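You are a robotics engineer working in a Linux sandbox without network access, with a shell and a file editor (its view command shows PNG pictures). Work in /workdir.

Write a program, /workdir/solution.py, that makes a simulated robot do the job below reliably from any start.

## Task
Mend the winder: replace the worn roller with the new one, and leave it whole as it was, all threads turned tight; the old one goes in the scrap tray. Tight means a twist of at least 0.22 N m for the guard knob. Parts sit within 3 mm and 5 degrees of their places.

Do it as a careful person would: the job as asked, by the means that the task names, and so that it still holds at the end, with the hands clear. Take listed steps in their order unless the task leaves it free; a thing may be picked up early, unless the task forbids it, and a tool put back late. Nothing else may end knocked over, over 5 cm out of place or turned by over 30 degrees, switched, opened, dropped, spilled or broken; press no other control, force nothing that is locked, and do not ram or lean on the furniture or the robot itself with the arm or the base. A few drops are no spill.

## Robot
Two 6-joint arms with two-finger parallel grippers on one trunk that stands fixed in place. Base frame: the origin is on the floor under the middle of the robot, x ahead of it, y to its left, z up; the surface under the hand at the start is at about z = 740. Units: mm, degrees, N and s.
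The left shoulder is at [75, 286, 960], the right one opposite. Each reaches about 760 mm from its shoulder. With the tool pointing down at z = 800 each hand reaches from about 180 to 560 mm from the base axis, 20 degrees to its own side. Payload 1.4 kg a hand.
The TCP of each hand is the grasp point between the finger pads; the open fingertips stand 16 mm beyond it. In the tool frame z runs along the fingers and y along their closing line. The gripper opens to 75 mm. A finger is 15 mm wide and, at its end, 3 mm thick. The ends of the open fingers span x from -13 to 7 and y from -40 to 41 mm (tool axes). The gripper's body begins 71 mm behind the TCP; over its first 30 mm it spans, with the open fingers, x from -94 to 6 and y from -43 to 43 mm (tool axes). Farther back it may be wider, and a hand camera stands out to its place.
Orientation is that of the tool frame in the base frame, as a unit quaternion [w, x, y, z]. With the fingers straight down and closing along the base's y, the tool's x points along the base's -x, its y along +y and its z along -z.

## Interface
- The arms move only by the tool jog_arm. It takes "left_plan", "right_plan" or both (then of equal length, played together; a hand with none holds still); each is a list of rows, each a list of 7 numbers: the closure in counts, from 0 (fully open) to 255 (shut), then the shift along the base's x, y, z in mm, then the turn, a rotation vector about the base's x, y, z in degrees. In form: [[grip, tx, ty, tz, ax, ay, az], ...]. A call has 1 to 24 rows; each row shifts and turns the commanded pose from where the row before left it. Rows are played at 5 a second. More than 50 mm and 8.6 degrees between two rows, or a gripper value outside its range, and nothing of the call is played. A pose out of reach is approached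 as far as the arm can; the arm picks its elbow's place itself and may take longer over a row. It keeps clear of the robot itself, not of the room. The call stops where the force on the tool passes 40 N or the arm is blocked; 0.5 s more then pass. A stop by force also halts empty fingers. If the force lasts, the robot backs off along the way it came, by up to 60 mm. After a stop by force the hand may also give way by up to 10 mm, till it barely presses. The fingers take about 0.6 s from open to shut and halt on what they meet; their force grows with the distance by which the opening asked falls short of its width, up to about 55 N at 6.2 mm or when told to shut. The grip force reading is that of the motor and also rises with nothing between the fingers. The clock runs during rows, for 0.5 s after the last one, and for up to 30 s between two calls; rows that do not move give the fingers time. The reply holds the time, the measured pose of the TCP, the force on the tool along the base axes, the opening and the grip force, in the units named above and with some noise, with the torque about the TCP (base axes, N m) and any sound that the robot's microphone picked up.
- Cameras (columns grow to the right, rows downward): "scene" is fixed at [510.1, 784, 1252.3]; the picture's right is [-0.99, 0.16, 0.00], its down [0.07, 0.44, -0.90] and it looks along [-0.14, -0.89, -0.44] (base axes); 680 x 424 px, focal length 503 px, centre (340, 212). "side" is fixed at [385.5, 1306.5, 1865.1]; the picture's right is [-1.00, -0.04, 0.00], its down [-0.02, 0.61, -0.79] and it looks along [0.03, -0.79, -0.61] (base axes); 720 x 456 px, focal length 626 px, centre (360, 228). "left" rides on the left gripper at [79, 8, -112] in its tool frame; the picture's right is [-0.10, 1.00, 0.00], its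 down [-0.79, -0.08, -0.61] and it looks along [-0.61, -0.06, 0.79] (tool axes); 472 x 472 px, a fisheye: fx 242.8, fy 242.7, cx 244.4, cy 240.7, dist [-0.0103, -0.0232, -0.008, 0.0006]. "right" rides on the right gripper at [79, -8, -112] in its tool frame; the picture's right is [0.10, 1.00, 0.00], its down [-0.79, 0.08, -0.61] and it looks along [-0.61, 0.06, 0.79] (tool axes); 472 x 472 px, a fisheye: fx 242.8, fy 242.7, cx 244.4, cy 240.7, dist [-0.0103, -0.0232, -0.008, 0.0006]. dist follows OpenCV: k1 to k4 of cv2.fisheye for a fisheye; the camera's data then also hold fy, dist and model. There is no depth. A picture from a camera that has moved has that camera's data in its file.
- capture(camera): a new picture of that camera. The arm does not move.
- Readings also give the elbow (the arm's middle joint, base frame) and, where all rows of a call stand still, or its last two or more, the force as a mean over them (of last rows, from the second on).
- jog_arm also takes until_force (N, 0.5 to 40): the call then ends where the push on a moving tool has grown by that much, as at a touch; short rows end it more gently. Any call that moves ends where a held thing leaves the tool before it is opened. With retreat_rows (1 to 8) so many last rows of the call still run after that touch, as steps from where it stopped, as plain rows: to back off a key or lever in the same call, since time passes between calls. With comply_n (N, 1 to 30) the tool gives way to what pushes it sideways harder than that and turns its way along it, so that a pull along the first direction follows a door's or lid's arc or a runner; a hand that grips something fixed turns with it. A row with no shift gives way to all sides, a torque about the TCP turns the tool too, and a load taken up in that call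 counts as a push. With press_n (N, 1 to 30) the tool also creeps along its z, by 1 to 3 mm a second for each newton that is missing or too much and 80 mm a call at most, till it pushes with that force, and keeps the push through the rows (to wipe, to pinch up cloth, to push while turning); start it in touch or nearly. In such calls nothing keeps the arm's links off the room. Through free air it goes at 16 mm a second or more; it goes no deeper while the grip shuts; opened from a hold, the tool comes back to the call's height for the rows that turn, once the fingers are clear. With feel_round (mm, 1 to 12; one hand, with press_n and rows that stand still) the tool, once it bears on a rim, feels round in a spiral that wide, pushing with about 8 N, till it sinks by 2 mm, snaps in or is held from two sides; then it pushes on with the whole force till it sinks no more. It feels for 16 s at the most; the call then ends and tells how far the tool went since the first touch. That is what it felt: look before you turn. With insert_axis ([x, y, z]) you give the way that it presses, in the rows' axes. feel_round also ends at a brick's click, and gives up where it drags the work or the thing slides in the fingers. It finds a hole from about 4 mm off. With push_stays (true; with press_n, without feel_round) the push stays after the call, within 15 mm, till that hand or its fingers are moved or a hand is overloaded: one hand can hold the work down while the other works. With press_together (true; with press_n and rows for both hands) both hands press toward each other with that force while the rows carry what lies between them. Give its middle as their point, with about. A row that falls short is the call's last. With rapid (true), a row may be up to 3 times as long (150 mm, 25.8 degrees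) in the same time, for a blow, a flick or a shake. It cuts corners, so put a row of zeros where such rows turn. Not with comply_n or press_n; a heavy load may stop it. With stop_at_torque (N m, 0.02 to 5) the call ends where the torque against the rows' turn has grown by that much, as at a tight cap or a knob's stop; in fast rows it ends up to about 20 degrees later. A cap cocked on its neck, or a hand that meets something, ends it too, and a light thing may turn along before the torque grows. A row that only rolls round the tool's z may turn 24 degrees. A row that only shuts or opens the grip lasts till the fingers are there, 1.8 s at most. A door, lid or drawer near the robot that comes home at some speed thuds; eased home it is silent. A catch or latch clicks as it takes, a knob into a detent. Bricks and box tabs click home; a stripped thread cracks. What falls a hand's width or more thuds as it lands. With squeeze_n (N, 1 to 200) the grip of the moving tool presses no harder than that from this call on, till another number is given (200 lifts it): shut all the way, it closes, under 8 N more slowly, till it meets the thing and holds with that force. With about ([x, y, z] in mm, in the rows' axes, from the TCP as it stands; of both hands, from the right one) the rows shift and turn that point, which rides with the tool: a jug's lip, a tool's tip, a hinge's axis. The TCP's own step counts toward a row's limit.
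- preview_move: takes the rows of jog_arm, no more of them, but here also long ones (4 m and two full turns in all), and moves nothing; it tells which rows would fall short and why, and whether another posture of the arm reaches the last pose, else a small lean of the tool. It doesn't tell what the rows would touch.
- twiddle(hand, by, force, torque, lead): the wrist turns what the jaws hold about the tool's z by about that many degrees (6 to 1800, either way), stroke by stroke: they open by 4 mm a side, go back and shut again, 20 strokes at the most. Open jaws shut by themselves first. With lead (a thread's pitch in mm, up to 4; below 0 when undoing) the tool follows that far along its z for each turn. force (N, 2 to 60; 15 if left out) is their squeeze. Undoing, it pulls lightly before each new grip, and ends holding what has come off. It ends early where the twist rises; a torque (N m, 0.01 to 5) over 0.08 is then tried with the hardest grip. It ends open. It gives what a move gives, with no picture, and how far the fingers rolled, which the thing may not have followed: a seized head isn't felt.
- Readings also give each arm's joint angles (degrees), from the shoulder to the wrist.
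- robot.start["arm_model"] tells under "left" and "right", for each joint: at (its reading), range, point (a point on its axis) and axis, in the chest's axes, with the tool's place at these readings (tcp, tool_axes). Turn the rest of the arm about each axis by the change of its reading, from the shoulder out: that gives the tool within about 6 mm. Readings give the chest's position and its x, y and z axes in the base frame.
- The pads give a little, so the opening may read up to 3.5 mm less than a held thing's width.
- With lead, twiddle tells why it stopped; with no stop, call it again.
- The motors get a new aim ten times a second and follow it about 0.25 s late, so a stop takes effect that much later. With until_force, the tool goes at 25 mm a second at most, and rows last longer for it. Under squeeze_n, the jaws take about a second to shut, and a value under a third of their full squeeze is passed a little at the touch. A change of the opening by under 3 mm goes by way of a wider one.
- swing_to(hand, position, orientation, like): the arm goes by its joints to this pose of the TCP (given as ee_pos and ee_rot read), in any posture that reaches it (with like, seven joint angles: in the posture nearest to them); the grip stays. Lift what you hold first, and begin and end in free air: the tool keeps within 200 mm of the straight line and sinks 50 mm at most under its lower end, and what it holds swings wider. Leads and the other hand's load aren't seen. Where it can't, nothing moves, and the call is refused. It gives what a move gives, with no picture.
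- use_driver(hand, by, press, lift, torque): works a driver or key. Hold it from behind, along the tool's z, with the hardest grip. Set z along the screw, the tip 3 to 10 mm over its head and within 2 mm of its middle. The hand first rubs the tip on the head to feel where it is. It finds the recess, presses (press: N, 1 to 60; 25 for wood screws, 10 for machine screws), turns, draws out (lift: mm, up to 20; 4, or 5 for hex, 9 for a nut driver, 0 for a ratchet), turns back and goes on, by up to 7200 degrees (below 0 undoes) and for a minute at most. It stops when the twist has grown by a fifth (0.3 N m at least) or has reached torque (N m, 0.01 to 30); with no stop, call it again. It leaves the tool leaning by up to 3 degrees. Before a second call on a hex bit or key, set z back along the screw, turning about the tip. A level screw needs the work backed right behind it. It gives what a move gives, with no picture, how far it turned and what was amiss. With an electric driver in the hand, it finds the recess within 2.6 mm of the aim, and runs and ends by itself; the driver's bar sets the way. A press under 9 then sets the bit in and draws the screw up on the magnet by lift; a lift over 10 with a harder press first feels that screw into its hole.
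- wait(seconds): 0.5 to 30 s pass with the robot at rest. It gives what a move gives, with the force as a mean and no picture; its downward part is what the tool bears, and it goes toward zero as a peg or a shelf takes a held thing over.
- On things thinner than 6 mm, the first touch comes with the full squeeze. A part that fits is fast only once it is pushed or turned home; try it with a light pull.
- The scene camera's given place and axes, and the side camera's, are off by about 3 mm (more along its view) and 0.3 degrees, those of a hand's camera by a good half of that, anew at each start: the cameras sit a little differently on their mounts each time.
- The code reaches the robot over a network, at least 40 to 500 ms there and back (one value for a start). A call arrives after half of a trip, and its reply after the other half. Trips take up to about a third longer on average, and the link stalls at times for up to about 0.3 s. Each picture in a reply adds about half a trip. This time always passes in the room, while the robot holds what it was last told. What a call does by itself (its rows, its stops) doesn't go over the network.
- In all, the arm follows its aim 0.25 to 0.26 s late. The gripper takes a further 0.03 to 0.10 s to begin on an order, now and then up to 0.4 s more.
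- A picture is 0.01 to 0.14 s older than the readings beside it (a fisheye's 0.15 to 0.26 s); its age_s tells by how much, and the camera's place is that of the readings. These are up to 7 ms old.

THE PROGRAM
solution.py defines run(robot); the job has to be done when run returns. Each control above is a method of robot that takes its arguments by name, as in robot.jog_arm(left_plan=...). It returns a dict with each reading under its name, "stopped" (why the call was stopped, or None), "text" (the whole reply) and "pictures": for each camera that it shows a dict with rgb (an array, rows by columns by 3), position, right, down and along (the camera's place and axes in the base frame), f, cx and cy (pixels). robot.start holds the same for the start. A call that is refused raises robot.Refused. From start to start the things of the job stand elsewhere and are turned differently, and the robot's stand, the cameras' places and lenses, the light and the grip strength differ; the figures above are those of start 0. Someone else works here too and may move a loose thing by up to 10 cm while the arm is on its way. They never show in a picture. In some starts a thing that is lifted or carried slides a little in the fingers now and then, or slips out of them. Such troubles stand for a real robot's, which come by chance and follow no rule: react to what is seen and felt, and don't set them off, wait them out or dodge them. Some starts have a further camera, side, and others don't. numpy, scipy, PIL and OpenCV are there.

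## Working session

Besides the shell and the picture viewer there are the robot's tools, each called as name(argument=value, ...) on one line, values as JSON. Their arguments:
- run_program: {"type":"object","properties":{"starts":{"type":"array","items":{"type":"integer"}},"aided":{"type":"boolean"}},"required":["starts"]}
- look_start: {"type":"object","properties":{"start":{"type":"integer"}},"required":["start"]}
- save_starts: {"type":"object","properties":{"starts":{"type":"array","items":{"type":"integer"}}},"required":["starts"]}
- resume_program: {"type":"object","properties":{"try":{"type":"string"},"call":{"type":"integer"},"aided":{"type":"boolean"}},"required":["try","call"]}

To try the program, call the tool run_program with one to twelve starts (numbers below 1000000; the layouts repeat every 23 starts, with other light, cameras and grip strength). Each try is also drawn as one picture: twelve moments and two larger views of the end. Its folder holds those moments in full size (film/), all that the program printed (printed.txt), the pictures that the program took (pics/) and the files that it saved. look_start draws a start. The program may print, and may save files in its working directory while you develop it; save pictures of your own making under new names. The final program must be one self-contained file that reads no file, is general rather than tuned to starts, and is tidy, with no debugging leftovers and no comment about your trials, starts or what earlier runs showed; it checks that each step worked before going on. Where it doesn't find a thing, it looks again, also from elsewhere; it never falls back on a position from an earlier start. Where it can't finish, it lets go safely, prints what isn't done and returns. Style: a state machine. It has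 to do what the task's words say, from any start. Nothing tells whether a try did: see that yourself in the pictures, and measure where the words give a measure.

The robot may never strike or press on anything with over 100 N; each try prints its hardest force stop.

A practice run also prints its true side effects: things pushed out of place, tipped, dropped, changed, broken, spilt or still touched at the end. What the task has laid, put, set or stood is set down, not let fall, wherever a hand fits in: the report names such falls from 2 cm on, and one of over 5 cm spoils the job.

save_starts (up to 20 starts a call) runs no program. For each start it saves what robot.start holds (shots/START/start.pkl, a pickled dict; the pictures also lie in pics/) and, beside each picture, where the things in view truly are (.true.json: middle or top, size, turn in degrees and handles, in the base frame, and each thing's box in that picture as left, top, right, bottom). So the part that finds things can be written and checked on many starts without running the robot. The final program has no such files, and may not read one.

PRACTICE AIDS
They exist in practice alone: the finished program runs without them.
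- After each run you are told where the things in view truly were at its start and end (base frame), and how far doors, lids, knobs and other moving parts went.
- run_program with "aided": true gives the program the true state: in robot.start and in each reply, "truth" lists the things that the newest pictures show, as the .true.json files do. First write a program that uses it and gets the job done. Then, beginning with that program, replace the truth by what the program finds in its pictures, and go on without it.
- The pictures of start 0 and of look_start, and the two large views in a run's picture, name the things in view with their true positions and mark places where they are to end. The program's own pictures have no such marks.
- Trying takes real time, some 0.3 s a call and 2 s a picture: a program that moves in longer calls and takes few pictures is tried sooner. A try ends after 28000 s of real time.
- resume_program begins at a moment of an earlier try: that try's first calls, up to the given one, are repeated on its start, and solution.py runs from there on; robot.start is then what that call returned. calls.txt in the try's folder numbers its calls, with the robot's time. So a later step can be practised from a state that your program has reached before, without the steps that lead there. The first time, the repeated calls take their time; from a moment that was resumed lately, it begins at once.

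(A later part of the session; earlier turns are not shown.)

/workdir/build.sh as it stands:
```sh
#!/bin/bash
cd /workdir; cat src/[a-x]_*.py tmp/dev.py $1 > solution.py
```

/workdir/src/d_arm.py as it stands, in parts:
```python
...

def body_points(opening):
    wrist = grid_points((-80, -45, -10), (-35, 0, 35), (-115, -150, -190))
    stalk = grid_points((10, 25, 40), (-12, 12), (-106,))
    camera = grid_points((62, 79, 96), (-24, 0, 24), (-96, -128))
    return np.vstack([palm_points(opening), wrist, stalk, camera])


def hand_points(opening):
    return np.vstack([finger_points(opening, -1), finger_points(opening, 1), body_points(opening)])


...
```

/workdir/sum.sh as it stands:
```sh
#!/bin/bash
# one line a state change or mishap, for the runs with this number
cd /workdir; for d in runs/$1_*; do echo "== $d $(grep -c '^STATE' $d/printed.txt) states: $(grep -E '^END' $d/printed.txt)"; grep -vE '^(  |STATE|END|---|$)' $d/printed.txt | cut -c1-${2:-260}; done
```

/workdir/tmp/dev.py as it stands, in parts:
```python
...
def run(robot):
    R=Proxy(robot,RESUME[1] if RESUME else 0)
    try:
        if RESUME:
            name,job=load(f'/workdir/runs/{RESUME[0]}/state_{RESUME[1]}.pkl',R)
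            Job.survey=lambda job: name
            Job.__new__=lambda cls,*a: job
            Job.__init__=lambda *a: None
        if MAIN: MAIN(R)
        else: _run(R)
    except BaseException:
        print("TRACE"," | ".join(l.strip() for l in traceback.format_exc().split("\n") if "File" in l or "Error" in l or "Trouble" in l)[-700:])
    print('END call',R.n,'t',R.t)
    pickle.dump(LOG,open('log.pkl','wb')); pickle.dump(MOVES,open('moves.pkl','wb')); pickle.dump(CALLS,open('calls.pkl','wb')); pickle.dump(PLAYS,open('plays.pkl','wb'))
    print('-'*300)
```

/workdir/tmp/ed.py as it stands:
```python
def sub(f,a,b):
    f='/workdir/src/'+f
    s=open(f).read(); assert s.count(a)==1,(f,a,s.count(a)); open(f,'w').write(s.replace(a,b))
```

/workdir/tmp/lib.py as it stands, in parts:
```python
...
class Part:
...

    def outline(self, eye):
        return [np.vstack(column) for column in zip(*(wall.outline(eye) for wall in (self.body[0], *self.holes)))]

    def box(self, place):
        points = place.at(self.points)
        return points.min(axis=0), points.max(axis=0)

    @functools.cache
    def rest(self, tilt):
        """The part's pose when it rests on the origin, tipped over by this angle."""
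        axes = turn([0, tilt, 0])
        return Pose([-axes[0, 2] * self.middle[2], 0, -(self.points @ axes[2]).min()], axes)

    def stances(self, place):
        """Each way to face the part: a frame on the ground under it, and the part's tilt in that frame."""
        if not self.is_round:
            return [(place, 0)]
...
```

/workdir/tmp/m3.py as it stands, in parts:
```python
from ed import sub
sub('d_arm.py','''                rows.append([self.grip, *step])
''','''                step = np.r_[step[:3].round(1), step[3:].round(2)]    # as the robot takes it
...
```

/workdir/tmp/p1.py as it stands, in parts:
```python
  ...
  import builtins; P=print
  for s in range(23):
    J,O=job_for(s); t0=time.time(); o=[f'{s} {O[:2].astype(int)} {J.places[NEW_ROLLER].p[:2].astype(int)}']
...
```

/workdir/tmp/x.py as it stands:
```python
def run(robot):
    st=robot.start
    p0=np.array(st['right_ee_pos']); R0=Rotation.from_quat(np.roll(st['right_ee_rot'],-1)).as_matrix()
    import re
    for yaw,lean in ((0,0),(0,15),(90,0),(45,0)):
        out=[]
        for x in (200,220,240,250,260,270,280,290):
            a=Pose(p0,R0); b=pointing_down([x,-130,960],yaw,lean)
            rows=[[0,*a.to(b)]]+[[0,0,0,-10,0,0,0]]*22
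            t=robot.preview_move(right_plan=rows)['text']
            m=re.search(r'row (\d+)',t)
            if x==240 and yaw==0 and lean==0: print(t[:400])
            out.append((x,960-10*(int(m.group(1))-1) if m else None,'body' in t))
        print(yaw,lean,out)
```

```bash
cd /workdir/tmp && sed 's/for s in range(23)/for s in (9,)/' p1.py > x.py && python -m cProfile -s cumtime x.py | head -45 | cut -c1-150
```

```text
9 [435   0] [  -4 -280]|S-60,120,0|K[-120  -50]y90|G0l10c2[-100 -270]y-0|C0l5c1[-120   40]y60|W0l5c1[-120 -140]y-0|l:y-10l10c2 tray y-0 t0|r:y-0l5c1|r
         54251012 function calls (54235502 primitive calls) in 50.394 seconds

   Ordered by: cumulative time

   ncalls  tottime  percall  cumtime  percall filename:lineno(function)
    379/1    0.004    0.000   50.395   50.395 {built-in method builtins.exec}
        1    0.000    0.000   50.395   50.395 x.py:1(<module>)
   202/13    0.022    0.000   49.339    3.795 lib.py:111(cheapest)
        5    0.003    0.001   49.036    9.807 lib.py:1245(best_place)
        4    0.000    0.000   49.033   12.258 x.py:20(aside)
        4    0.001    0.000   49.032   12.258 lib.py:1376(lay_aside)
      427    0.002    0.000   49.019    0.115 lib.py:1250(extra)
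      197    0.091    0.000   47.345    0.240 lib.py:1217(best_grasp)
      300    0.070    0.000   47.124    0.157 lib.py:1380(surcharge)
     9310    0.101    0.000   46.915    0.005 lib.py:1202(awkwardness)
     8883    0.031    0.000   45.053    0.005 lib.py:1238(<lambda>)
    11672    0.038    0.000   30.149    0.003 lib.py:798(margin_at)
    11672    0.067    0.000   28.045    0.002 lib.py:792(joints_for)
    11672    1.084    0.000   27.502    0.002 lib.py:725(solve)
   122590    4.110    0.000   16.892    0.000 lib.py:708(forward)
    11610    0.153    0.000   15.644    0.001 lib.py:1187(elbow_room)
   120834    0.368    0.000    9.239    0.000 lib.py:89(to)
   120834    1.898    0.000    7.525    0.000 lib.py:57(rotvec)
     3874    0.101    0.000    7.456    0.002 lib.py:808(within_reach)
    21407    2.123    0.000    7.372    0.000 lib.py:123(clearance)
     7748    0.012    0.000    6.676    0.001 lib.py:814(<genexpr>)
     3953    0.003    0.000    6.674    0.002 {built-in method builtins.next}
   920402    6.169    0.000    6.169    0.000 {method 'reduce' of 'numpy.ufunc' objects}
   126484    1.491    0.000    5.181    0.000 numeric.py:1556(cross)
   116076    0.316    0.000    5.142    0.000 lib.py:662(grid_points)
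    11608    0.039    0.000    4.998    0.000 lib.py:684(hand_points)
    23215    0.066    0.000    4.735    0.000 lib.py:677(body_points)
  1084062    1.774    0.000    4.575    0.000 lib.py:73(__mul__)
  1929121    3.927    0.000    4.208    0.000 lib.py:76(at)
   301695    0.135    0.000    4.127    0.000 {method 'max' of 'numpy.ndarray' objects}
   301695    0.081    0.000    3.992    0.000 _methods.py:41(_amax)
   116076    0.706    0.000    3.986    0.000 _function_base_impl.py:5134(meshgrid)
   120834    1.769    0.000    3.561    0.000 numeric.py:2373(isclose)
   379452    0.875    0.000    3.235    0.000 numeric.py:1482(moveaxis)
   116076    0.336    0.000    2.661    0.000 _stride_tricks_impl.py:481(broadcast_arrays)
    23216    0.363    0.000    2.564    0.000 lib.py:666(finger_points)
   348228    1.437    0.000    2.108    0.000 _stride_tricks_impl.py:340(_broadcast_to)
   176092    0.319    0.000    2.062    0.000 lib.py:1224(option)
     9500    0.019    0.000    2.010    0.000 lib.py:805(room_to_stand)
```

```bash
cd /workdir/tmp && sed -i "s/print('-'\*300)/print('-'*3000)/" dev.py && python - <<'E'
from ed import sub
sub('d_arm.py','def body_points(','@functools.cache\ndef body_points(')
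sub('d_arm.py','def hand_points(','@functools.cache\ndef hand_points(')
E
cd .. && ./build.sh tmp/empty.py && mkdir -p old/src_031 && cp src/* old/src_031/
```

```text
(no output)
```

run_program(starts=[39,44,60,46,47,48,49,51,52,53,55,56])

```text
start 39: the program ran to its end; ended at 875 s after 364 calls; force stops 0; side effects: none; picture: runs/031_start39/film.png
truly, at the start (base frame, mm): roller middle [334.0, -202.0, 752.0], turned -23.0 degrees; idler wheel middle [458.0, -50.0, 795.0], turned -90.0 degrees; spacer collar middle [413.0, -50.0, 814.0], turned -90.0 degrees; spacer collar middle [458.0, -50.0, 814.0], turned -90.0 degrees; roller guard middle [435.0, -72.0, 833.0], turned -90.0 degrees; guard knob middle [435.0, -105.0, 838.0], turned -90.0 degrees; worn roller middle [413.0, -50.0, 795.0], turned -90.0 degrees; scrap tray top [435.0, 240.0, 744.0], turned 0.0 degrees; scrap tray middle [435.0, 240.0, 754.0], turned 0.0 degrees
truly, at the end (base frame, mm): roller middle [413.0, -49.0, 795.0], turned -23.0 degrees; idler wheel middle [458.0, -50.0, 795.0], turned -90.0 degrees; spacer collar middle [412.0, -49.0, 814.0], turned -20.0 degrees; spacer collar middle [458.0, -50.0, 814.0], turned -90.0 degrees; roller guard middle [435.0, -71.0, 833.0], turned -90.0 degrees; guard knob middle [435.0, -105.0, 838.0], turned 120.0 degrees; worn roller middle [434.0, 241.0, 756.0], turned -15.0 degrees; scrap tray top [435.0, 240.0, 744.0], turned 0.0 degrees; scrap tray middle [435.0, 240.0, 754.0], turned 0.0 degrees; leaflet middle [733.0, -91.0, 873.0], turned -98.0 degrees
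------------------------------------------------------------------------------------------------------------------------------------------------------------------------------------------------------------------------------------------------------------------------------------------------------------------------------------------------------------------------------------------------------------------------------------------------------------------------------------------------------------------------------------------------------------------------------------------------------------------------------------------------------------------------------------------------------------------------------------------------------------------------------------------------------------------------------------------------------------------------------------------------------------------------------------------------------------------------------------------------------------------------------------------------------------------------------------------------------------------------------------------------------------------------------------------------------------------------------------------------------------------------------------------------------------------------------------------------------------------------------------------------------------------------------------------------------------------------------------------------------------------------------------------------------------------------------------------------------------------------------------------------------------------------------------------------------------------------------------------------------------------------------------------------------------------------------------------------------------------------------------------------------------------------------------------------------------------------------------------------------------------------------------------------------------------------------------------------------------------------------------------------------------------------------------------------------------------------------------------------------------------------------------------------------------------------------------------------------------------------------------------------------------------------------------------------------------------------------------------------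---------------------------------------------------------------------------------------------------

start 44: the program ran to its end; ended at 800 s after 372 calls; force stops 0; side effects: none; picture: runs/031_start44/film.png
truly, at the start (base frame, mm): roller middle [249.0, -155.0, 752.0], turned 25.0 degrees; idler wheel middle [408.0, -150.0, 795.0], turned -90.0 degrees; spacer collar middle [363.0, -150.0, 814.0], turned -90.0 degrees; spacer collar middle [408.0, -150.0, 814.0], turned -90.0 degrees; roller guard middle [385.0, -172.0, 833.0], turned -90.0 degrees; guard knob middle [385.0, -205.0, 838.0], turned -90.0 degrees; worn roller middle [363.0, -150.0, 795.0], turned -90.0 degrees; scrap tray top [385.0, 140.0, 744.0], turned 0.0 degrees; scrap tray middle [385.0, 140.0, 754.0], turned 0.0 degrees
truly, at the end (base frame, mm): roller middle [363.0, -150.0, 795.0], turned 96.0 degrees; idler wheel middle [407.0, -150.0, 795.0], turned -90.0 degrees; spacer collar middle [362.0, -150.0, 814.0], turned -85.0 degrees; spacer collar middle [407.0, -150.0, 814.0], turned -90.0 degrees; roller guard middle [386.0, -172.0, 833.0], turned -90.0 degrees; guard knob middle [385.0, -205.0, 838.0], turned -50.0 degrees; worn roller middle [383.0, 142.0, 756.0], turned 63.0 degrees; scrap tray top [385.0, 140.0, 744.0], turned 0.0 degrees; scrap tray middle [385.0, 140.0, 754.0], turned 0.0 degrees
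------------------------------------------------------------------------------------------------------------------------------------------------------------------------------------------------------------------------------------------------------------------------------------------------------------------------------------------------------------------------------------------------------------------------------------------------------------------------------------------------------------------------------------------------------------------------------------------------------------------------------------------------------------------------------------------------------------------------------------------------------------------------------------------------------------------------------------------------------------------------------------------------------------------------------------------------------------------------------------------------------------------------------------------------------------------------------------------------------------------------------------------------------------------------------------------------------------------------------------------------------------------------------------------------------------------------------------------------------------------------------------------------------------------------------------------------------------------------------------------------------------------------------------------------------------------------------------------------------------------------------------------------------------------------------------------------------------------------------------------------------------------------------------------------------------------------------------------------------------------------------------------------------------------------------------------------------------------------------------------------------------------------------------------------------------------------------------------------------------------------------------------------------------------------------------------------------------------------------------------------------------------------------------------------------------------------------------------------------------------------------------------------------------------------------------------------------------------------------------------------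---------------------------------------------------------------------------------------------------

start 60: the program ran to its end; ended at 839 s after 405 calls; force stops 0; side effects: none; picture: runs/031_start60/film.png
truly, at the start (base frame, mm): roller middle [584.0, -85.0, 752.0], turned 28.0 degrees; idler wheel middle [508.0, -50.0, 795.0], turned -90.0 degrees; spacer collar middle [463.0, -50.0, 814.0], turned -90.0 degrees; spacer collar middle [508.0, -50.0, 814.0], turned -90.0 degrees; roller guard middle [485.0, -72.0, 833.0], turned -90.0 degrees; guard knob middle [485.0, -105.0, 838.0], turned -90.0 degrees; worn roller middle [463.0, -50.0, 795.0], turned -90.0 degrees; scrap tray top [485.0, 240.0, 744.0], turned 0.0 degrees; scrap tray middle [485.0, 240.0, 754.0], turned 0.0 degrees
truly, at the end (base frame, mm): roller middle [462.0, -50.0, 795.0], turned 38.0 degrees; idler wheel middle [508.0, -50.0, 795.0], turned -90.0 degrees; spacer collar middle [463.0, -50.0, 814.0], turned -90.0 degrees; spacer collar middle [508.0, -50.0, 814.0], turned -90.0 degrees; roller guard middle [486.0, -71.0, 833.0], turned -90.0 degrees; guard knob middle [485.0, -105.0, 838.0], turned -43.0 degrees; worn roller middle [484.0, 240.0, 756.0], turned -11.0 degrees; scrap tray top [485.0, 240.0, 744.0], turned 0.0 degrees; scrap tray middle [485.0, 240.0, 754.0], turned 0.0 degrees; leaflet middle [759.0, -94.0, 873.0], turned -98.0 degrees
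------------------------------------------------------------------------------------------------------------------------------------------------------------------------------------------------------------------------------------------------------------------------------------------------------------------------------------------------------------------------------------------------------------------------------------------------------------------------------------------------------------------------------------------------------------------------------------------------------------------------------------------------------------------------------------------------------------------------------------------------------------------------------------------------------------------------------------------------------------------------------------------------------------------------------------------------------------------------------------------------------------------------------------------------------------------------------------------------------------------------------------------------------------------------------------------------------------------------------------------------------------------------------------------------------------------------------------------------------------------------------------------------------------------------------------------------------------------------------------------------------------------------------------------------------------------------------------------------------------------------------------------------------------------------------------------------------------------------------------------------------------------------------------------------------------------------------------------------------------------------------------------------------------------------------------------------------------------------------------------------------------------------------------------------------------------------------------------------------------------------------------------------------------------------------------------------------------------------------------------------------------------------------------------------------------------------------------------------------------------------------------------------------------------------------------------------------------------------------------------------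---------------------------------------------------------------------------------------------------

start 46: the program ran to its end; ended at 758 s after 369 calls; force stops 0; side effects: none; picture: runs/031_start46/film.png
truly, at the start (base frame, mm): roller middle [389.0, -334.0, 752.0], turned -133.0 degrees; idler wheel middle [458.0, -50.0, 795.0], turned -90.0 degrees; spacer collar middle [458.0, -50.0, 814.0], turned -90.0 degrees; roller guard middle [435.0, -72.0, 833.0], turned -90.0 degrees; guard knob middle [435.0, -105.0, 838.0], turned -90.0 degrees; worn roller middle [413.0, -50.0, 795.0], turned -90.0 degrees; scrap tray top [435.0, 240.0, 744.0], turned 0.0 degrees; scrap tray middle [435.0, 240.0, 754.0], turned 0.0 degrees
truly, at the end (base frame, mm): roller middle [413.0, -50.0, 795.0], turned -133.0 degrees; idler wheel middle [458.0, -50.0, 795.0], turned -90.0 degrees; spacer collar middle [413.0, -50.0, 814.0], turned -85.0 degrees; spacer collar middle [458.0, -50.0, 814.0], turned -90.0 degrees; roller guard middle [436.0, -71.0, 833.0], turned -90.0 degrees; guard knob middle [435.0, -105.0, 838.0], turned 106.0 degrees; worn roller middle [433.0, 241.0, 756.0], turned 11.0 degrees; scrap tray top [435.0, 240.0, 744.0], turned 0.0 degrees; scrap tray middle [435.0, 240.0, 754.0], turned 0.0 degrees; leaflet middle [726.0, 11.0, 873.0], turned -110.0 degrees
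------------------------------------------------------------------------------------------------------------------------------------------------------------------------------------------------------------------------------------------------------------------------------------------------------------------------------------------------------------------------------------------------------------------------------------------------------------------------------------------------------------------------------------------------------------------------------------------------------------------------------------------------------------------------------------------------------------------------------------------------------------------------------------------------------------------------------------------------------------------------------------------------------------------------------------------------------------------------------------------------------------------------------------------------------------------------------------------------------------------------------------------------------------------------------------------------------------------------------------------------------------------------------------------------------------------------------------------------------------------------------------------------------------------------------------------------------------------------------------------------------------------------------------------------------------------------------------------------------------------------------------------------------------------------------------------------------------------------------------------------------------------------------------------------------------------------------------------------------------------------------------------------------------------------------------------------------------------------------------------------------------------------------------------------------------------------------------------------------------------------------------------------------------------------------------------------------------------------------------------------------------------------------------------------------------------------------------------------------------------------------------------------------------------------------------------------------------------------------------------------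---------------------------------------------------------------------------------------------------

start 47: the program ran to its end; ended at 771 s after 372 calls; force stops 0; side effects: none; picture: runs/031_start47/film.png
truly, at the start (base frame, mm): roller middle [412.0, -441.0, 752.0], turned -65.0 degrees; idler wheel middle [508.0, -100.0, 795.0], turned -90.0 degrees; roller guard middle [485.0, -122.0, 833.0], turned -90.0 degrees; guard knob middle [485.0, -155.0, 838.0], turned -90.0 degrees; worn roller middle [463.0, -100.0, 795.0], turned -90.0 degrees; scrap tray top [485.0, 190.0, 744.0], turned 0.0 degrees; scrap tray middle [485.0, 190.0, 754.0], turned 0.0 degrees; leaflet middle [689.0, -158.0, 873.0], turned -84.0 degrees
truly, at the end (base frame, mm): roller middle [463.0, -100.0, 795.0], turned -62.0 degrees; idler wheel middle [508.0, -100.0, 795.0], turned -90.0 degrees; spacer collar middle [508.0, -100.0, 814.0], turned -90.0 degrees; roller guard middle [485.0, -121.0, 833.0], turned -90.0 degrees; guard knob middle [485.0, -155.0, 838.0], turned -43.0 degrees; worn roller middle [483.0, 190.0, 756.0], turned -1.0 degrees; scrap tray top [485.0, 190.0, 744.0], turned 0.0 degrees; leaflet middle [689.0, -158.0, 873.0], turned -84.0 degrees; scrap tray middle [485.0, 190.0, 754.0], turned 0.0 degrees
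------------------------------------------------------------------------------------------------------------------------------------------------------------------------------------------------------------------------------------------------------------------------------------------------------------------------------------------------------------------------------------------------------------------------------------------------------------------------------------------------------------------------------------------------------------------------------------------------------------------------------------------------------------------------------------------------------------------------------------------------------------------------------------------------------------------------------------------------------------------------------------------------------------------------------------------------------------------------------------------------------------------------------------------------------------------------------------------------------------------------------------------------------------------------------------------------------------------------------------------------------------------------------------------------------------------------------------------------------------------------------------------------------------------------------------------------------------------------------------------------------------------------------------------------------------------------------------------------------------------------------------------------------------------------------------------------------------------------------------------------------------------------------------------------------------------------------------------------------------------------------------------------------------------------------------------------------------------------------------------------------------------------------------------------------------------------------------------------------------------------------------------------------------------------------------------------------------------------------------------------------------------------------------------------------------------------------------------------------------------------------------------------------------------------------------------------------------------------------------------------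---------------------------------------------------------------------------------------------------

start 48: the program ran to its end; ended at 906 s after 416 calls; force stops 0; side effects: none; picture: runs/031_start48/film.png
truly, at the start (base frame, mm): roller middle [378.0, -387.0, 752.0], turned 96.0 degrees; idler wheel middle [458.0, -100.0, 795.0], turned -90.0 degrees; roller guard middle [435.0, -122.0, 833.0], turned -90.0 degrees; guard knob middle [435.0, -155.0, 838.0], turned -90.0 degrees; worn roller middle [413.0, -100.0, 795.0], turned -90.0 degrees; scrap tray top [435.0, 190.0, 744.0], turned 0.0 degrees; scrap tray middle [435.0, 190.0, 754.0], turned 0.0 degrees
truly, at the end (base frame, mm): roller middle [412.0, -100.0, 795.0], turned 97.0 degrees; idler wheel middle [458.0, -100.0, 795.0], turned -90.0 degrees; spacer collar middle [413.0, -100.0, 814.0], turned -23.0 degrees; spacer collar middle [458.0, -100.0, 814.0], turned -90.0 degrees; roller guard middle [436.0, -121.0, 833.0], turned -90.0 degrees; guard knob middle [435.0, -155.0, 838.0], turned -166.0 degrees; worn roller middle [434.0, 190.0, 756.0], turned -13.0 degrees; scrap tray top [435.0, 190.0, 744.0], turned 0.0 degrees; scrap tray middle [435.0, 190.0, 754.0], turned 0.0 degrees; leaflet middle [698.0, 13.0, 873.0], turned -75.0 degrees
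------------------------------------------------------------------------------------------------------------------------------------------------------------------------------------------------------------------------------------------------------------------------------------------------------------------------------------------------------------------------------------------------------------------------------------------------------------------------------------------------------------------------------------------------------------------------------------------------------------------------------------------------------------------------------------------------------------------------------------------------------------------------------------------------------------------------------------------------------------------------------------------------------------------------------------------------------------------------------------------------------------------------------------------------------------------------------------------------------------------------------------------------------------------------------------------------------------------------------------------------------------------------------------------------------------------------------------------------------------------------------------------------------------------------------------------------------------------------------------------------------------------------------------------------------------------------------------------------------------------------------------------------------------------------------------------------------------------------------------------------------------------------------------------------------------------------------------------------------------------------------------------------------------------------------------------------------------------------------------------------------------------------------------------------------------------------------------------------------------------------------------------------------------------------------------------------------------------------------------------------------------------------------------------------------------------------------------------------------------------------------------------------------------------------------------------------------------------------------------------------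---------------------------------------------------------------------------------------------------

start 49: the program ran to its end; ended at 808 s after 362 calls; force stops 0; side effects: none; picture: runs/031_start49/film.png
truly, at the start (base frame, mm): roller middle [480.0, -476.0, 752.0], turned 67.0 degrees; idler wheel middle [458.0, -150.0, 795.0], turned -90.0 degrees; roller guard middle [435.0, -172.0, 833.0], turned -90.0 degrees; guard knob middle [435.0, -205.0, 838.0], turned -90.0 degrees; worn roller middle [413.0, -150.0, 795.0], turned -90.0 degrees; scrap tray top [435.0, 140.0, 744.0], turned 0.0 degrees; scrap tray middle [435.0, 140.0, 754.0], turned 0.0 degrees; leaflet middle [692.0, -244.0, 873.0], turned -81.0 degrees
truly, at the end (base frame, mm): roller middle [412.0, -150.0, 795.0], turned 66.0 degrees; idler wheel middle [458.0, -150.0, 795.0], turned -90.0 degrees; spacer collar middle [458.0, -150.0, 814.0], turned -90.0 degrees; roller guard middle [436.0, -172.0, 833.0], turned -90.0 degrees; guard knob middle [435.0, -205.0, 838.0], turned -53.0 degrees; worn roller middle [432.0, 135.0, 756.0], turned -15.0 degrees; scrap tray top [435.0, 132.0, 744.0], turned 0.0 degrees; scrap tray middle [435.0, 132.0, 754.0], turned 0.0 degrees; leaflet middle [692.0, -244.0, 873.0], turned -81.0 degrees
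------------------------------------------------------------------------------------------------------------------------------------------------------------------------------------------------------------------------------------------------------------------------------------------------------------------------------------------------------------------------------------------------------------------------------------------------------------------------------------------------------------------------------------------------------------------------------------------------------------------------------------------------------------------------------------------------------------------------------------------------------------------------------------------------------------------------------------------------------------------------------------------------------------------------------------------------------------------------------------------------------------------------------------------------------------------------------------------------------------------------------------------------------------------------------------------------------------------------------------------------------------------------------------------------------------------------------------------------------------------------------------------------------------------------------------------------------------------------------------------------------------------------------------------------------------------------------------------------------------------------------------------------------------------------------------------------------------------------------------------------------------------------------------------------------------------------------------------------------------------------------------------------------------------------------------------------------------------------------------------------------------------------------------------------------------------------------------------------------------------------------------------------------------------------------------------------------------------------------------------------------------------------------------------------------------------------------------------------------------------------------------------------------------------------------------------------------------------------------------------------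---------------------------------------------------------------------------------------------------

start 51: the program ran to its end; ended at 962 s after 443 calls; force stops 0; side effects: none; picture: runs/031_start51/film.png
truly, at the start (base frame, mm): roller middle [451.0, -410.0, 752.0], turned 144.0 degrees; idler wheel middle [508.0, -100.0, 795.0], turned -90.0 degrees; roller guard middle [485.0, -122.0, 833.0], turned -90.0 degrees; guard knob middle [485.0, -155.0, 838.0], turned -90.0 degrees; worn roller middle [463.0, -100.0, 795.0], turned -90.0 degrees; scrap tray top [485.0, 190.0, 744.0], turned 0.0 degrees; scrap tray middle [485.0, 190.0, 754.0], turned 0.0 degrees
truly, at the end (base frame, mm): roller middle [462.0, -100.0, 795.0], turned 144.0 degrees; idler wheel middle [508.0, -100.0, 795.0], turned -90.0 degrees; spacer collar middle [462.0, -99.0, 814.0], turned -29.0 degrees; spacer collar middle [508.0, -100.0, 814.0], turned -90.0 degrees; roller guard middle [486.0, -123.0, 833.0], turned -91.0 degrees; guard knob middle [485.0, -155.0, 838.0], turned -43.0 degrees; worn roller middle [485.0, 192.0, 756.0], turned 79.0 degrees; scrap tray top [485.0, 190.0, 744.0], turned 0.0 degrees; scrap tray middle [485.0, 190.0, 754.0], turned 0.0 degrees; leaflet middle [743.0, -131.0, 873.0], turned -71.0 degrees
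------------------------------------------------------------------------------------------------------------------------------------------------------------------------------------------------------------------------------------------------------------------------------------------------------------------------------------------------------------------------------------------------------------------------------------------------------------------------------------------------------------------------------------------------------------------------------------------------------------------------------------------------------------------------------------------------------------------------------------------------------------------------------------------------------------------------------------------------------------------------------------------------------------------------------------------------------------------------------------------------------------------------------------------------------------------------------------------------------------------------------------------------------------------------------------------------------------------------------------------------------------------------------------------------------------------------------------------------------------------------------------------------------------------------------------------------------------------------------------------------------------------------------------------------------------------------------------------------------------------------------------------------------------------------------------------------------------------------------------------------------------------------------------------------------------------------------------------------------------------------------------------------------------------------------------------------------------------------------------------------------------------------------------------------------------------------------------------------------------------------------------------------------------------------------------------------------------------------------------------------------------------------------------------------------------------------------------------------------------------------------------------------------------------------------------------------------------------------------------------------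---------------------------------------------------------------------------------------------------

start 52: the program ran to its end; ended at 802 s after 395 calls; force stops 0; side effects: none; picture: runs/031_start52/film.png
truly, at the start (base frame, mm): roller middle [354.0, -427.0, 752.0], turned -75.0 degrees; idler wheel middle [508.0, -150.0, 795.0], turned -90.0 degrees; roller guard middle [485.0, -172.0, 833.0], turned -90.0 degrees; guard knob middle [485.0, -205.0, 838.0], turned -90.0 degrees; worn roller middle [463.0, -150.0, 795.0], turned -90.0 degrees; scrap tray top [485.0, 140.0, 744.0], turned 0.0 degrees; scrap tray middle [485.0, 140.0, 754.0], turned 0.0 degrees
truly, at the end (base frame, mm): roller middle [463.0, -150.0, 795.0], turned -77.0 degrees; idler wheel middle [508.0, -150.0, 795.0], turned -90.0 degrees; spacer collar middle [508.0, -150.0, 814.0], turned -90.0 degrees; roller guard middle [485.0, -172.0, 833.0], turned -90.0 degrees; guard knob middle [485.0, -205.0, 838.0], turned -50.0 degrees; worn roller middle [479.0, 146.0, 756.0], turned -15.0 degrees; scrap tray top [485.0, 140.0, 744.0], turned 0.0 degrees; scrap tray middle [485.0, 140.0, 754.0], turned 0.0 degrees; leaflet middle [768.0, -212.0, 873.0], turned -93.0 degrees
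------------------------------------------------------------------------------------------------------------------------------------------------------------------------------------------------------------------------------------------------------------------------------------------------------------------------------------------------------------------------------------------------------------------------------------------------------------------------------------------------------------------------------------------------------------------------------------------------------------------------------------------------------------------------------------------------------------------------------------------------------------------------------------------------------------------------------------------------------------------------------------------------------------------------------------------------------------------------------------------------------------------------------------------------------------------------------------------------------------------------------------------------------------------------------------------------------------------------------------------------------------------------------------------------------------------------------------------------------------------------------------------------------------------------------------------------------------------------------------------------------------------------------------------------------------------------------------------------------------------------------------------------------------------------------------------------------------------------------------------------------------------------------------------------------------------------------------------------------------------------------------------------------------------------------------------------------------------------------------------------------------------------------------------------------------------------------------------------------------------------------------------------------------------------------------------------------------------------------------------------------------------------------------------------------------------------------------------------------------------------------------------------------------------------------------------------------------------------------------------------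---------------------------------------------------------------------------------------------------

start 53: the program ran to its end; ended at 824 s after 365 calls; force stops 0; side effects: none; picture: runs/031_start53/film.png
truly, at the start (base frame, mm): roller middle [453.0, -425.0, 752.0], turned -31.0 degrees; idler wheel middle [508.0, -150.0, 795.0], turned -90.0 degrees; roller guard middle [485.0, -172.0, 833.0], turned -90.0 degrees; guard knob middle [485.0, -205.0, 838.0], turned -90.0 degrees; worn roller middle [463.0, -150.0, 795.0], turned -90.0 degrees; scrap tray top [485.0, 140.0, 744.0], turned 0.0 degrees; scrap tray middle [485.0, 140.0, 754.0], turned 0.0 degrees
truly, at the end (base frame, mm): roller middle [462.0, -150.0, 795.0], turned -32.0 degrees; idler wheel middle [508.0, -150.0, 795.0], turned -90.0 degrees; spacer collar middle [462.0, -150.0, 814.0], turned -29.0 degrees; spacer collar middle [508.0, -150.0, 814.0], turned -90.0 degrees; roller guard middle [486.0, -172.0, 833.0], turned -90.0 degrees; guard knob middle [485.0, -205.0, 838.0], turned -47.0 degrees; worn roller middle [484.0, 141.0, 756.0], turned -14.0 degrees; scrap tray top [485.0, 140.0, 744.0], turned 0.0 degrees; scrap tray middle [485.0, 140.0, 754.0], turned 0.0 degrees; leaflet middle [748.0, -86.0, 873.0], turned -71.0 degrees
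------------------------------------------------------------------------------------------------------------------------------------------------------------------------------------------------------------------------------------------------------------------------------------------------------------------------------------------------------------------------------------------------------------------------------------------------------------------------------------------------------------------------------------------------------------------------------------------------------------------------------------------------------------------------------------------------------------------------------------------------------------------------------------------------------------------------------------------------------------------------------------------------------------------------------------------------------------------------------------------------------------------------------------------------------------------------------------------------------------------------------------------------------------------------------------------------------------------------------------------------------------------------------------------------------------------------------------------------------------------------------------------------------------------------------------------------------------------------------------------------------------------------------------------------------------------------------------------------------------------------------------------------------------------------------------------------------------------------------------------------------------------------------------------------------------------------------------------------------------------------------------------------------------------------------------------------------------------------------------------------------------------------------------------------------------------------------------------------------------------------------------------------------------------------------------------------------------------------------------------------------------------------------------------------------------------------------------------------------------------------------------------------------------------------------------------------------------------------------------------------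---------------------------------------------------------------------------------------------------

start 55: the program ran to its end; ended at 852 s after 355 calls; force stops 0; side effects: none; picture: runs/031_start55/film.png
truly, at the start (base frame, mm): roller middle [431.0, -280.0, 752.0], turned 74.0 degrees; idler wheel middle [457.0, 0.0, 795.0], turned -90.0 degrees; spacer collar middle [413.0, 0.0, 814.0], turned -90.0 degrees; spacer collar middle [458.0, 0.0, 814.0], turned -90.0 degrees; roller guard middle [435.0, -22.0, 833.0], turned -90.0 degrees; guard knob middle [435.0, -55.0, 838.0], turned -90.0 degrees; worn roller middle [413.0, 0.0, 795.0], turned -90.0 degrees; scrap tray top [435.0, 290.0, 744.0], turned 0.0 degrees; scrap tray middle [435.0, 290.0, 754.0], turned 0.0 degrees
truly, at the end (base frame, mm): roller middle [412.0, 0.0, 795.0], turned 74.0 degrees; idler wheel middle [458.0, 0.0, 795.0], turned -90.0 degrees; spacer collar middle [413.0, 1.0, 814.0], turned -96.0 degrees; spacer collar middle [458.0, 0.0, 814.0], turned -90.0 degrees; roller guard middle [436.0, -21.0, 833.0], turned -90.0 degrees; guard knob middle [435.0, -55.0, 838.0], turned -46.0 degrees; worn roller middle [435.0, 291.0, 756.0], turned -95.0 degrees; scrap tray top [435.0, 290.0, 744.0], turned 0.0 degrees; scrap tray middle [435.0, 290.0, 754.0], turned 0.0 degrees
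------------------------------------------------------------------------------------------------------------------------------------------------------------------------------------------------------------------------------------------------------------------------------------------------------------------------------------------------------------------------------------------------------------------------------------------------------------------------------------------------------------------------------------------------------------------------------------------------------------------------------------------------------------------------------------------------------------------------------------------------------------------------------------------------------------------------------------------------------------------------------------------------------------------------------------------------------------------------------------------------------------------------------------------------------------------------------------------------------------------------------------------------------------------------------------------------------------------------------------------------------------------------------------------------------------------------------------------------------------------------------------------------------------------------------------------------------------------------------------------------------------------------------------------------------------------------------------------------------------------------------------------------------------------------------------------------------------------------------------------------------------------------------------------------------------------------------------------------------------------------------------------------------------------------------------------------------------------------------------------------------------------------------------------------------------------------------------------------------------------------------------------------------------------------------------------------------------------------------------------------------------------------------------------------------------------------------------------------------------------------------------------------------------------------------------------------------------------------------------------------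---------------------------------------------------------------------------------------------------

start 56: the program ran to its end; ended at 915 s after 364 calls; force stops 0; side effects: none; picture: runs/031_start56/film.png
truly, at the start (base frame, mm): roller middle [481.0, -257.0, 752.0], turned -101.0 degrees; idler wheel middle [458.0, 0.0, 795.0], turned -90.0 degrees; spacer collar middle [413.0, 0.0, 814.0], turned -90.0 degrees; spacer collar middle [458.0, 0.0, 814.0], turned -90.0 degrees; roller guard middle [435.0, -22.0, 833.0], turned -90.0 degrees; guard knob middle [435.0, -55.0, 838.0], turned -90.0 degrees; worn roller middle [413.0, 0.0, 795.0], turned -90.0 degrees; scrap tray top [435.0, 290.0, 744.0], turned 0.0 degrees; scrap tray middle [435.0, 290.0, 754.0], turned 0.0 degrees; leaflet middle [672.0, -40.0, 873.0], turned -80.0 degrees
truly, at the end (base frame, mm): roller middle [412.0, 0.0, 795.0], turned -101.0 degrees; idler wheel middle [458.0, 0.0, 795.0], turned -90.0 degrees; spacer collar middle [413.0, 0.0, 814.0], turned -91.0 degrees; spacer collar middle [458.0, 0.0, 814.0], turned -90.0 degrees; roller guard middle [436.0, -21.0, 833.0], turned -90.0 degrees; guard knob middle [435.0, -55.0, 838.0], turned -44.0 degrees; worn roller middle [431.0, 292.0, 756.0], turned -11.0 degrees; scrap tray top [435.0, 290.0, 744.0], turned 0.0 degrees; scrap tray middle [435.0, 290.0, 754.0], turned 0.0 degrees; leaflet middle [672.0, -40.0, 873.0], turned -80.0 degrees
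------------------------------------------------------------------------------------------------------------------------------------------------------------------------------------------------------------------------------------------------------------------------------------------------------------------------------------------------------------------------------------------------------------------------------------------------------------------------------------------------------------------------------------------------------------------------------------------------------------------------------------------------------------------------------------------------------------------------------------------------------------------------------------------------------------------------------------------------------------------------------------------------------------------------------------------------------------------------------------------------------------------------------------------------------------------------------------------------------------------------------------------------------------------------------------------------------------------------------------------------------------------------------------------------------------------------------------------------------------------------------------------------------------------------------------------------------------------------------------------------------------------------------------------------------------------------------------------------------------------------------------------------------------------------------------------------------------------------------------------------------------------------------------------------------------------------------------------------------------------------------------------------------------------------------------------------------------------------------------------------------------------------------------------------------------------------------------------------------------------------------------------------------------------------------------------------------------------------------------------------------------------------------------------------------------------------------------------------------------------------------------------------------------------------------------------------------------------------------------------------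---------------------------------------------------------------------------------------------------
```

```bash
cd /workdir && ./sum.sh 031 200; cd tmp; python th.py 031 | cut -c1-200 | head -60
```

```text
== runs/031_start39 12 states: END call 364 t 874.7
The winder is mended.
== runs/031_start44 12 states: END call 372 t 800.0
The winder is mended.
== runs/031_start46 12 states: END call 369 t 757.9
The winder is mended.
== runs/031_start47 12 states: END call 372 t 770.7
The winder is mended.
== runs/031_start48 12 states: END call 416 t 905.4
The winder is mended.
== runs/031_start49 12 states: END call 362 t 808.0
The winder is mended.
== runs/031_start51 12 states: END call 443 t 962.3
The winder is mended.
== runs/031_start52 12 states: END call 395 t 801.8
The winder is mended.
== runs/031_start53 12 states: END call 365 t 823.7
The winder is mended.
== runs/031_start55 12 states: END call 355 t 851.9
The winder is mended.
== runs/031_start56 12 states: END call 364 t 914.8
The winder is mended.
== runs/031_start60 12 states: END call 405 t 839.2
The winder is mended.
===== guard
39 off [ 0.2  0.5 -0.1] G(n108 s0.75) h[-0.9  0.4  1.6] o[ 0.3  6.0] z84 L[-0.4  0.1 -0.2]
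44 off [-0.0  0.5  0.4] G(n112 s0.73) h[-0.8  0.2  0.6] o[ 1.3  6.4] z82 L[ 0.6 -0.1  0.5]
46 off [ 0.1  0.5  0.2] G(n99 s0.57) h[-0.9  0.1 -0.7] o[ 0.2  6.7] z83 L[-0.0  1.3  1.0]
47 off [ 0.2  0.3  0.3] G(n108 s0.64) h[-0.9  0.1 -0.7] o[ 1.5  6.5] z82 L[ 0.1  1.4  1.3]
48 off [ 0.0  0.4  0.2] G(n98 s0.62) h[-0.9  0.0 -0.3] o[ 0.7  5.9] z82 L[ 1.6  0.8  0.6]
49 off [ 0.7  0.4 -3.6] G(n113 s0.7) h[-0.9  0.5  0.7] o[ 0.8  6.0] z82 L[ 0.3  1.0  0.1]
51 off [-0.2  0.2  0.8] G(n101 s0.65) h[ 0.0  0.0 -0.3] o[ 1.3  6.7] z86 h[ 0.1  0.1 -0.5] o[ 1.5  6.4] z93 h[-0.0 -0.0 -0.2] o[ 2.5  5.6] z93 h[ 0.1 -0.1 -0.2] o[ 1.0  7.1] z94 h[ 0.1 -0.0 -0.2] o[ 1
52 off [-0.2  0.2  0.7] G(n109 s0.55) h[ 0.0  0.1 -2.5] o[ 0.8  6.5] z83 L[-1.1  0.8  1.4]
53 off [-0.1  0.4  0.1] G(n101 s0.56) h[-0.9 -0.1 -0.8] o[ 0.6  5.8] z84 L[ 1.0 -0.5  1.3]
55 off [ 0.1  0.5  1.1] G(n94 s0.56) h[-1.1  0.1  0.1] o[ 0.2  6.0] z83 L[ 0.2  0.5  1.0]
56 off [ 0.4  0.5  0.2] G(n78 s0.49) h[-1.2  0.2 -0.2] o[ 0.8  7.5] z82 L[ 0.4 -0.1  0.7]
60 off [ 0.3  0.3  0.2] G(n79 s0.59) h[-0.5 -0.0 -0.1] o[ 0.2  6.7] z83 L[ 0.5 -0.2  1.2]
===== collar
39 off [ 0.0  0.0  0.0] G(n167 s0.57) h[-0.0  0.2 -0.7] o[-21.9   0.4] z79 L[-0.6  1.1  0.4]
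44 off [-0.7  0.5 -0.9] G(n63 s0.44) h[ 0.4  0.3 -1.6] o[-21.0   0.8] z80 L[-0.2 -0.5 -0.4]
46 off [ 0.0  0.0 -8.0] G(n64 s0.0) h[ 0.4  0.7 -0.1] o[-21.6   1.4] z77 L[-0.8 -0.2 -0.8]
47 off [ 0.3  0.3  2.6] G(n171 s0.72) h[-0.1  0.5 -0.2] o[-21.2   0.7] z77 L[-0.1  0.2  0.2]
48 off [-0.2  0.3 -0.5] G(n139 s0.5) h[ 0.0 -0.3 -1.0] o[-21.3   1.2] z79 L[ 0.8  0.5  0.8]
49 off [ 0.6  0.4  2.7] G(n60 s0.6) h[-0.1  0.1 -0.3] o[-21.6   0.1] z79 L[-0.9 -0.6  0.4]
51 off [ 0.5  0.1  1.1] G(n124 s0.74) h[-0.1 -0.0 -0.6] o[-21.6   0.2] z79 L[ 0.9  0.4  0.1]
52 off [ 0.6  0.1 -1.0] G(n133 s0.85) h[-0.2  0.1 -0.6] o[-22.5   0.2] z78 L[-0.6 -0.1  0.4]
53 off [ 0.8 -0.0  1.9] G(n162 s0.7) h[ 0.1 -0.1 -0.8] o[-21.2   0.9] z79 L[-0.2  1.8  0.4]
55 off [ 0.8  0.4  1.1] G(n61 s0.28) h[-0.0  0.6  0.9] o[-21.3   0.9] z79 L[-0.4 -0.7 -0.5]
56 off [ 0.8 -0.1  1.6] G(n169 s0.61) h[-0.1  0.6 -0.4] o[-21.1   0.7] z79 L[ 0.4 -1.6  0.5]
60 off [ 0.2  0.2  0.1] G(n149 s0.59) h[-0.2  0.4 -0.7] o[-22.1   0.4] z79 L[ 0.6 -1.0  0.5]
===== roller
39 off [ 0.3  0.5 -2.3] G(n88 s0.82) G(n74 s0.8) h[-0.0  0.1 -1.5] o[-22.0   0.9] z80 L[ 0.6  1.3 -0.0]
44 off [ 0.3  0.5 -2.2] G(n55 s0.54) G(n58 s0.66) h[ 0.3  0.2 -1.9] o[-21.2   0.1] z79 L[-0.6  1.1  0.7]
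46 off [-0.2  0.5 -1.9] G(n66 s0.92) G(n113 s0.68) h[ 0.2  0.2 -1.8] o[-22.0   0.8] z78 L[-1.0  1.6 -0.1]
47 off [-0.1  0.8 -2.1] G(n110 s0.92) G(n82 s0.68) h[-0.1  0.2 -1.2] o[-21.6   0.6] z76 L[ 1.1  0.0 -0.0]
48 off [-0.0  0.6 -1.9] G(n75 s0.85) G(n111 s0.7) h[ 0.2  0.1 -2.0] o[-21.0   0.6] z79 L[ 0.8  0.1  0.5]
49 off [-0.1 -0.6  1.1] G(n63 s0.52) G(n64 s0.73) h[-0.7 -0.1 -0.1] o[-20.5   0.8] z78 L[ 0.9  0.8 -0.7]
51 off [-0.0  0.5 -1.7] G(n46 s0.59) G(n71 s0.85) h[-0.0 -0.0 -0.6] o[-22.6  -0.2] z79 L[ 0.2 -0.4 -1.1]
52 off [ 0.0  0.6 -2.2] G(n64 s0.82) G(n91 s0.68) h[ 0.4  0.0 -1.7] o[-21.7  -0.1] z76 L[ 0.0 -0.5 -0.2]
53 off [ 0.2  0.6 -2.0] G(n75 s0.73) G(n98 s0.7) h[ 0.2  0.2 -1.1] o[-21.7   0.7] z78 L[-0.8  0.8  0.0]
55 off [ 0.4  0.5 -2.2] G(n51 s0.81) G(n101 s0.62) h[-0.1  0.1 -1.4] o[-21.7   0.1] z80 L[-0.9  0.3 -0.0]
56 off [ 0.5  0.3 -1.2] G(n45 s0.42) G(n94 s0.58) h[ 0.4 -0.0 -1.3] o[-22.6   0.3] z79 L[-0.5  0.3  0.2]
60 off [ 0.5  0.3 -1.1] G(n49 s0.41) G(n9 s0.44) h[ 0.5  0.5 -0.9] o[-21.9  -0.0] z86 h[ 0.4  0.4 -0.9] o[-22.2   0.2] z86 h[ 0.4  0.3 -1.0] o[-20.4   0.8] z78 L[ 2.8  0.5 -0.9]
===== knob
39 off [ 0.3  0.1 -3.1] h[ 0.5  0.1 -1.0] o[  1.1 -55.1] on[ -0.8 -56.2  92.0] t[ -1.0 -51.1  90.5]
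44 off [ 0.1  0.1 -1.0] h[ 0.2  0.2 -0.7] o[  2.0 -54.5] on[  1.0 -54.9  94.4] t[ -1.3 -55.7  93.7] h[ 0.3  0.2 -1.1] o[  1.2 -55.0] on[ -2.1 -55.4  94.3] t[  1.2 -53.6  93.5]
46 off [ 0.7  0.2 -1.7] h[ 0.2  0.2 -1.1] o[  1.2 -54.2] on[ -1.2 -54.0  92.5] t[  0.9 -52.2  91.5]
47 off [-0.2 -0.3  0.4] h[ 0.2  0.1 -0.2] o[  0.9 -54.2] on[ -0.7 -54.9  92.6] t[ -2.5 -56.0  92.0]
48 off [-0.4 -0.1 -1.9] h[ 0.3  0.2 -1.1] o[  0.3 -55.0] on[ -0.8 -54.9  92.7] t[ -2.2 -54.3  92.3]
49 off [-0.3 -0.1 -0.3] h[ 0.1  0.1 -1.4] o[  1.4 -54.8] on[ -1.6 -54.8  93.5] t[ -0.2 -55.4  92.8]
51 off [-0.5 -0.0 -1.4] h[ 0.3  0.1 -0.8] o[  0.7 -55.0] on[ -2.2 -54.8  93.2] t[ -3.4 -53.0  92.2]
52 off [ 0.1 -0.3 -3.4] h[ 0.2  0.2 -0.8] o[  1.0 -54.6] on[  0.4 -54.6  94.7] t[  0.5 -57.0  94.2] h[ 0.2  0.1 -1.1] o[  0.8 -55.1] on[ -1.0 -55.3  94.6] t[  0.1 -54.2  93.5]
53 off [-0.4 -0.1 -0.1] h[ 0.1  0.1 -0.2] o[  0.1 -55.2] on[ -1.5 -56.1  93.8] t[ -1.9 -54.3  92.9]
55 off [ 0.1  0.2 -2.5] h[ 0.4  0.3 -1.2] o[  0.6 -54.4] on[ -1.2 -55.0  92.0] t[  0.4 -53.5  91.2]
56 off [ 0.6  0.2 -0.8] h[-0.0  0.1 -0.2] o[  0.5 -54.8] on[ -1.0 -54.8  92.6] t[ -2.8 -55.0  92.2]
60 off [-0.4 -0.0 -0.9] h[ 0.3  0.0 -0.8] o[  0.8 -54.5] on[ -2.0 -54.6  93.1] t[ -3.0 -53.1  92.2]
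```

```bash
cd /workdir && for d in runs/031_*; do echo "$d: $(sed -n '/STATE tighten_knob/,$p' $d/printed.txt | grep -E '^   (in|twist|STOP)' | tail -9 | awk '{if($1=="in") printf "in%s(%s,%s) ",$2,$3,$4; else if($1=="twist") printf "%s:%s ",$2,$3; else printf "STOP "}')"; done; grep -h "   seat" runs/031_*/printed.txt | cut -c1-60 | paste - - | head -12
```

```text
runs/031_start39: in6(-59,0.08) in7(-59,0.04) in8(-59,0.09) in9(-59,0.08) in10(-59,0.08) in11(-57,0.36) 49.0:0.45 47.0:0.57 44.4:0.66 
runs/031_start44: in7(-60,0.08) in8(-60,0.08) in9(-60,0.08) in10(-60,0.07) in11(-58,0.29) 49.0:0.42 46.8:0.53 44.3:0.6 42.0:0.67 
runs/031_start46: in6(-59,0.08) in7(-59,0.07) in8(-59,0.06) in9(-59,0.05) in10(-59,0.06) in11(-59,0.26) 49.2:0.44 47.4:0.58 45.0:0.63 
runs/031_start47: in9(-60,0.07) in10(-60,0.06) STOP in11(-3,0.35) 48.0:0.4 45.5:0.42 43.2:0.49 40.3:0.58 37.9:0.65 
runs/031_start48: STOP in15(107,0.09) 48.7:0.28 46.4:0.32 43.8:0.36 41.3:0.43 38.4:0.52 36.0:0.59 33.5:0.68 
runs/031_start49: in7(-59,0.06) in8(-60,0.05) in9(-60,0.06) in10(-59,0.05) in11(-60,0.06) in12(-58,0.38) 49.3:0.43 47.7:0.6 45.3:0.65 
runs/031_start51: in6(-60,0.09) in7(-60,0.1) in8(-60,0.1) in9(-60,0.1) in10(-60,0.09) STOP in11(-45,-0.01) 48.6:0.49 46.9:0.61 
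runs/031_start52: in6(-60,0.02) in7(-60,0.08) in8(-60,0.08) in9(-60,0.1) in10(-60,0.05) STOP in11(-12,0.02) 49.5:0.47 47.4:0.61 
runs/031_start53: in6(-60,0.06) in7(-60,0.05) in8(-60,0.04) in9(-60,0.03) in10(-60,0.06) in11(-58,0.42) 48.6:0.51 46.6:0.56 44.0:0.67 
runs/031_start55: in7(-60,0.08) in8(-60,0.09) in9(-60,0.08) in10(-59,0.08) STOP in11(-57,0.05) 49.0:0.45 46.7:0.57 44.2:0.65 
runs/031_start56: in10(-60,0.06) STOP in11(-2,0.17) 48.0:0.31 45.4:0.43 43.0:0.46 40.3:0.54 38.0:0.6 35.5:0.71 
runs/031_start60: in7(-60,0.04) in8(-60,0.09) in9(-60,0.03) in10(-61,0.02) STOP in11(-40,0.09) 49.2:0.52 46.8:0.57 44.1:0.7 
   seat guard [-0.53  0.61  0.92  0.    0.   -0.  ]	   seat guard knob [ 0.05 -0.29 -1.75  0.    0.    0.  ]
   seat guard [ 0.27  0.44  1.17  0.    0.   -0.  ]	   seat guard knob [ 0.09 -0.04 -1.34  0.    0.   -0.  ]
   seat guard [-0.17  0.77  0.89 -0.    0.    0.  ]	   seat guard knob [-0.04 -0.15 -1.43  0.   -0.    0.  ]
   seat guard [-0.48  0.91  1.24  0.    0.   -0.  ]	   seat guard knob [ 0.04 -0.06 -1.5   0.    0.   -0.  ]
   seat guard [ 0.69  0.84  0.72  0.    0.   -0.  ]	   seat guard knob [ 0.06 -0.02 -1.27  0.    0.   -0.  ]
   seat guard [ 0.17  0.11  1.06 -0.    0.   -0.  ]	   seat guard knob [-0.   -0.14 -1.5   0.   -0.    0.  ]
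   seat guard [-0.27 -0.08  0.85  0.    0.   -0.  ]	   seat guard knob [ 0.03 -0.2  -2.12  0.    0.    0.  ]
   seat guard [-0.33  0.08  0.75 -0.    0.    0.  ]	   seat guard knob [ 0.1  -0.11 -1.37  0.    0.   -0.  ]
   seat guard [ 0.42  0.47  0.48  0.    0.   -0.  ]	   seat guard knob [ 0.04 -0.18 -1.41  0.    0.    0.  ]
   seat guard [ 0.12  0.8   1.32 -0.    0.    0.  ]	   seat guard knob [ 0.17 -0.02 -1.59  0.    0.   -0.  ]
   seat guard [-0.24  0.34  1.32  0.    0.   -0.  ]	   seat guard knob [ 0.06 -0.54 -1.81  0.    0.    0.  ]
   seat guard [-0.39  0.96  1.    0.    0.   -0.  ]	   seat guard knob [-0.06 -0.39 -1.47  0.   -0.    0.  ]
```

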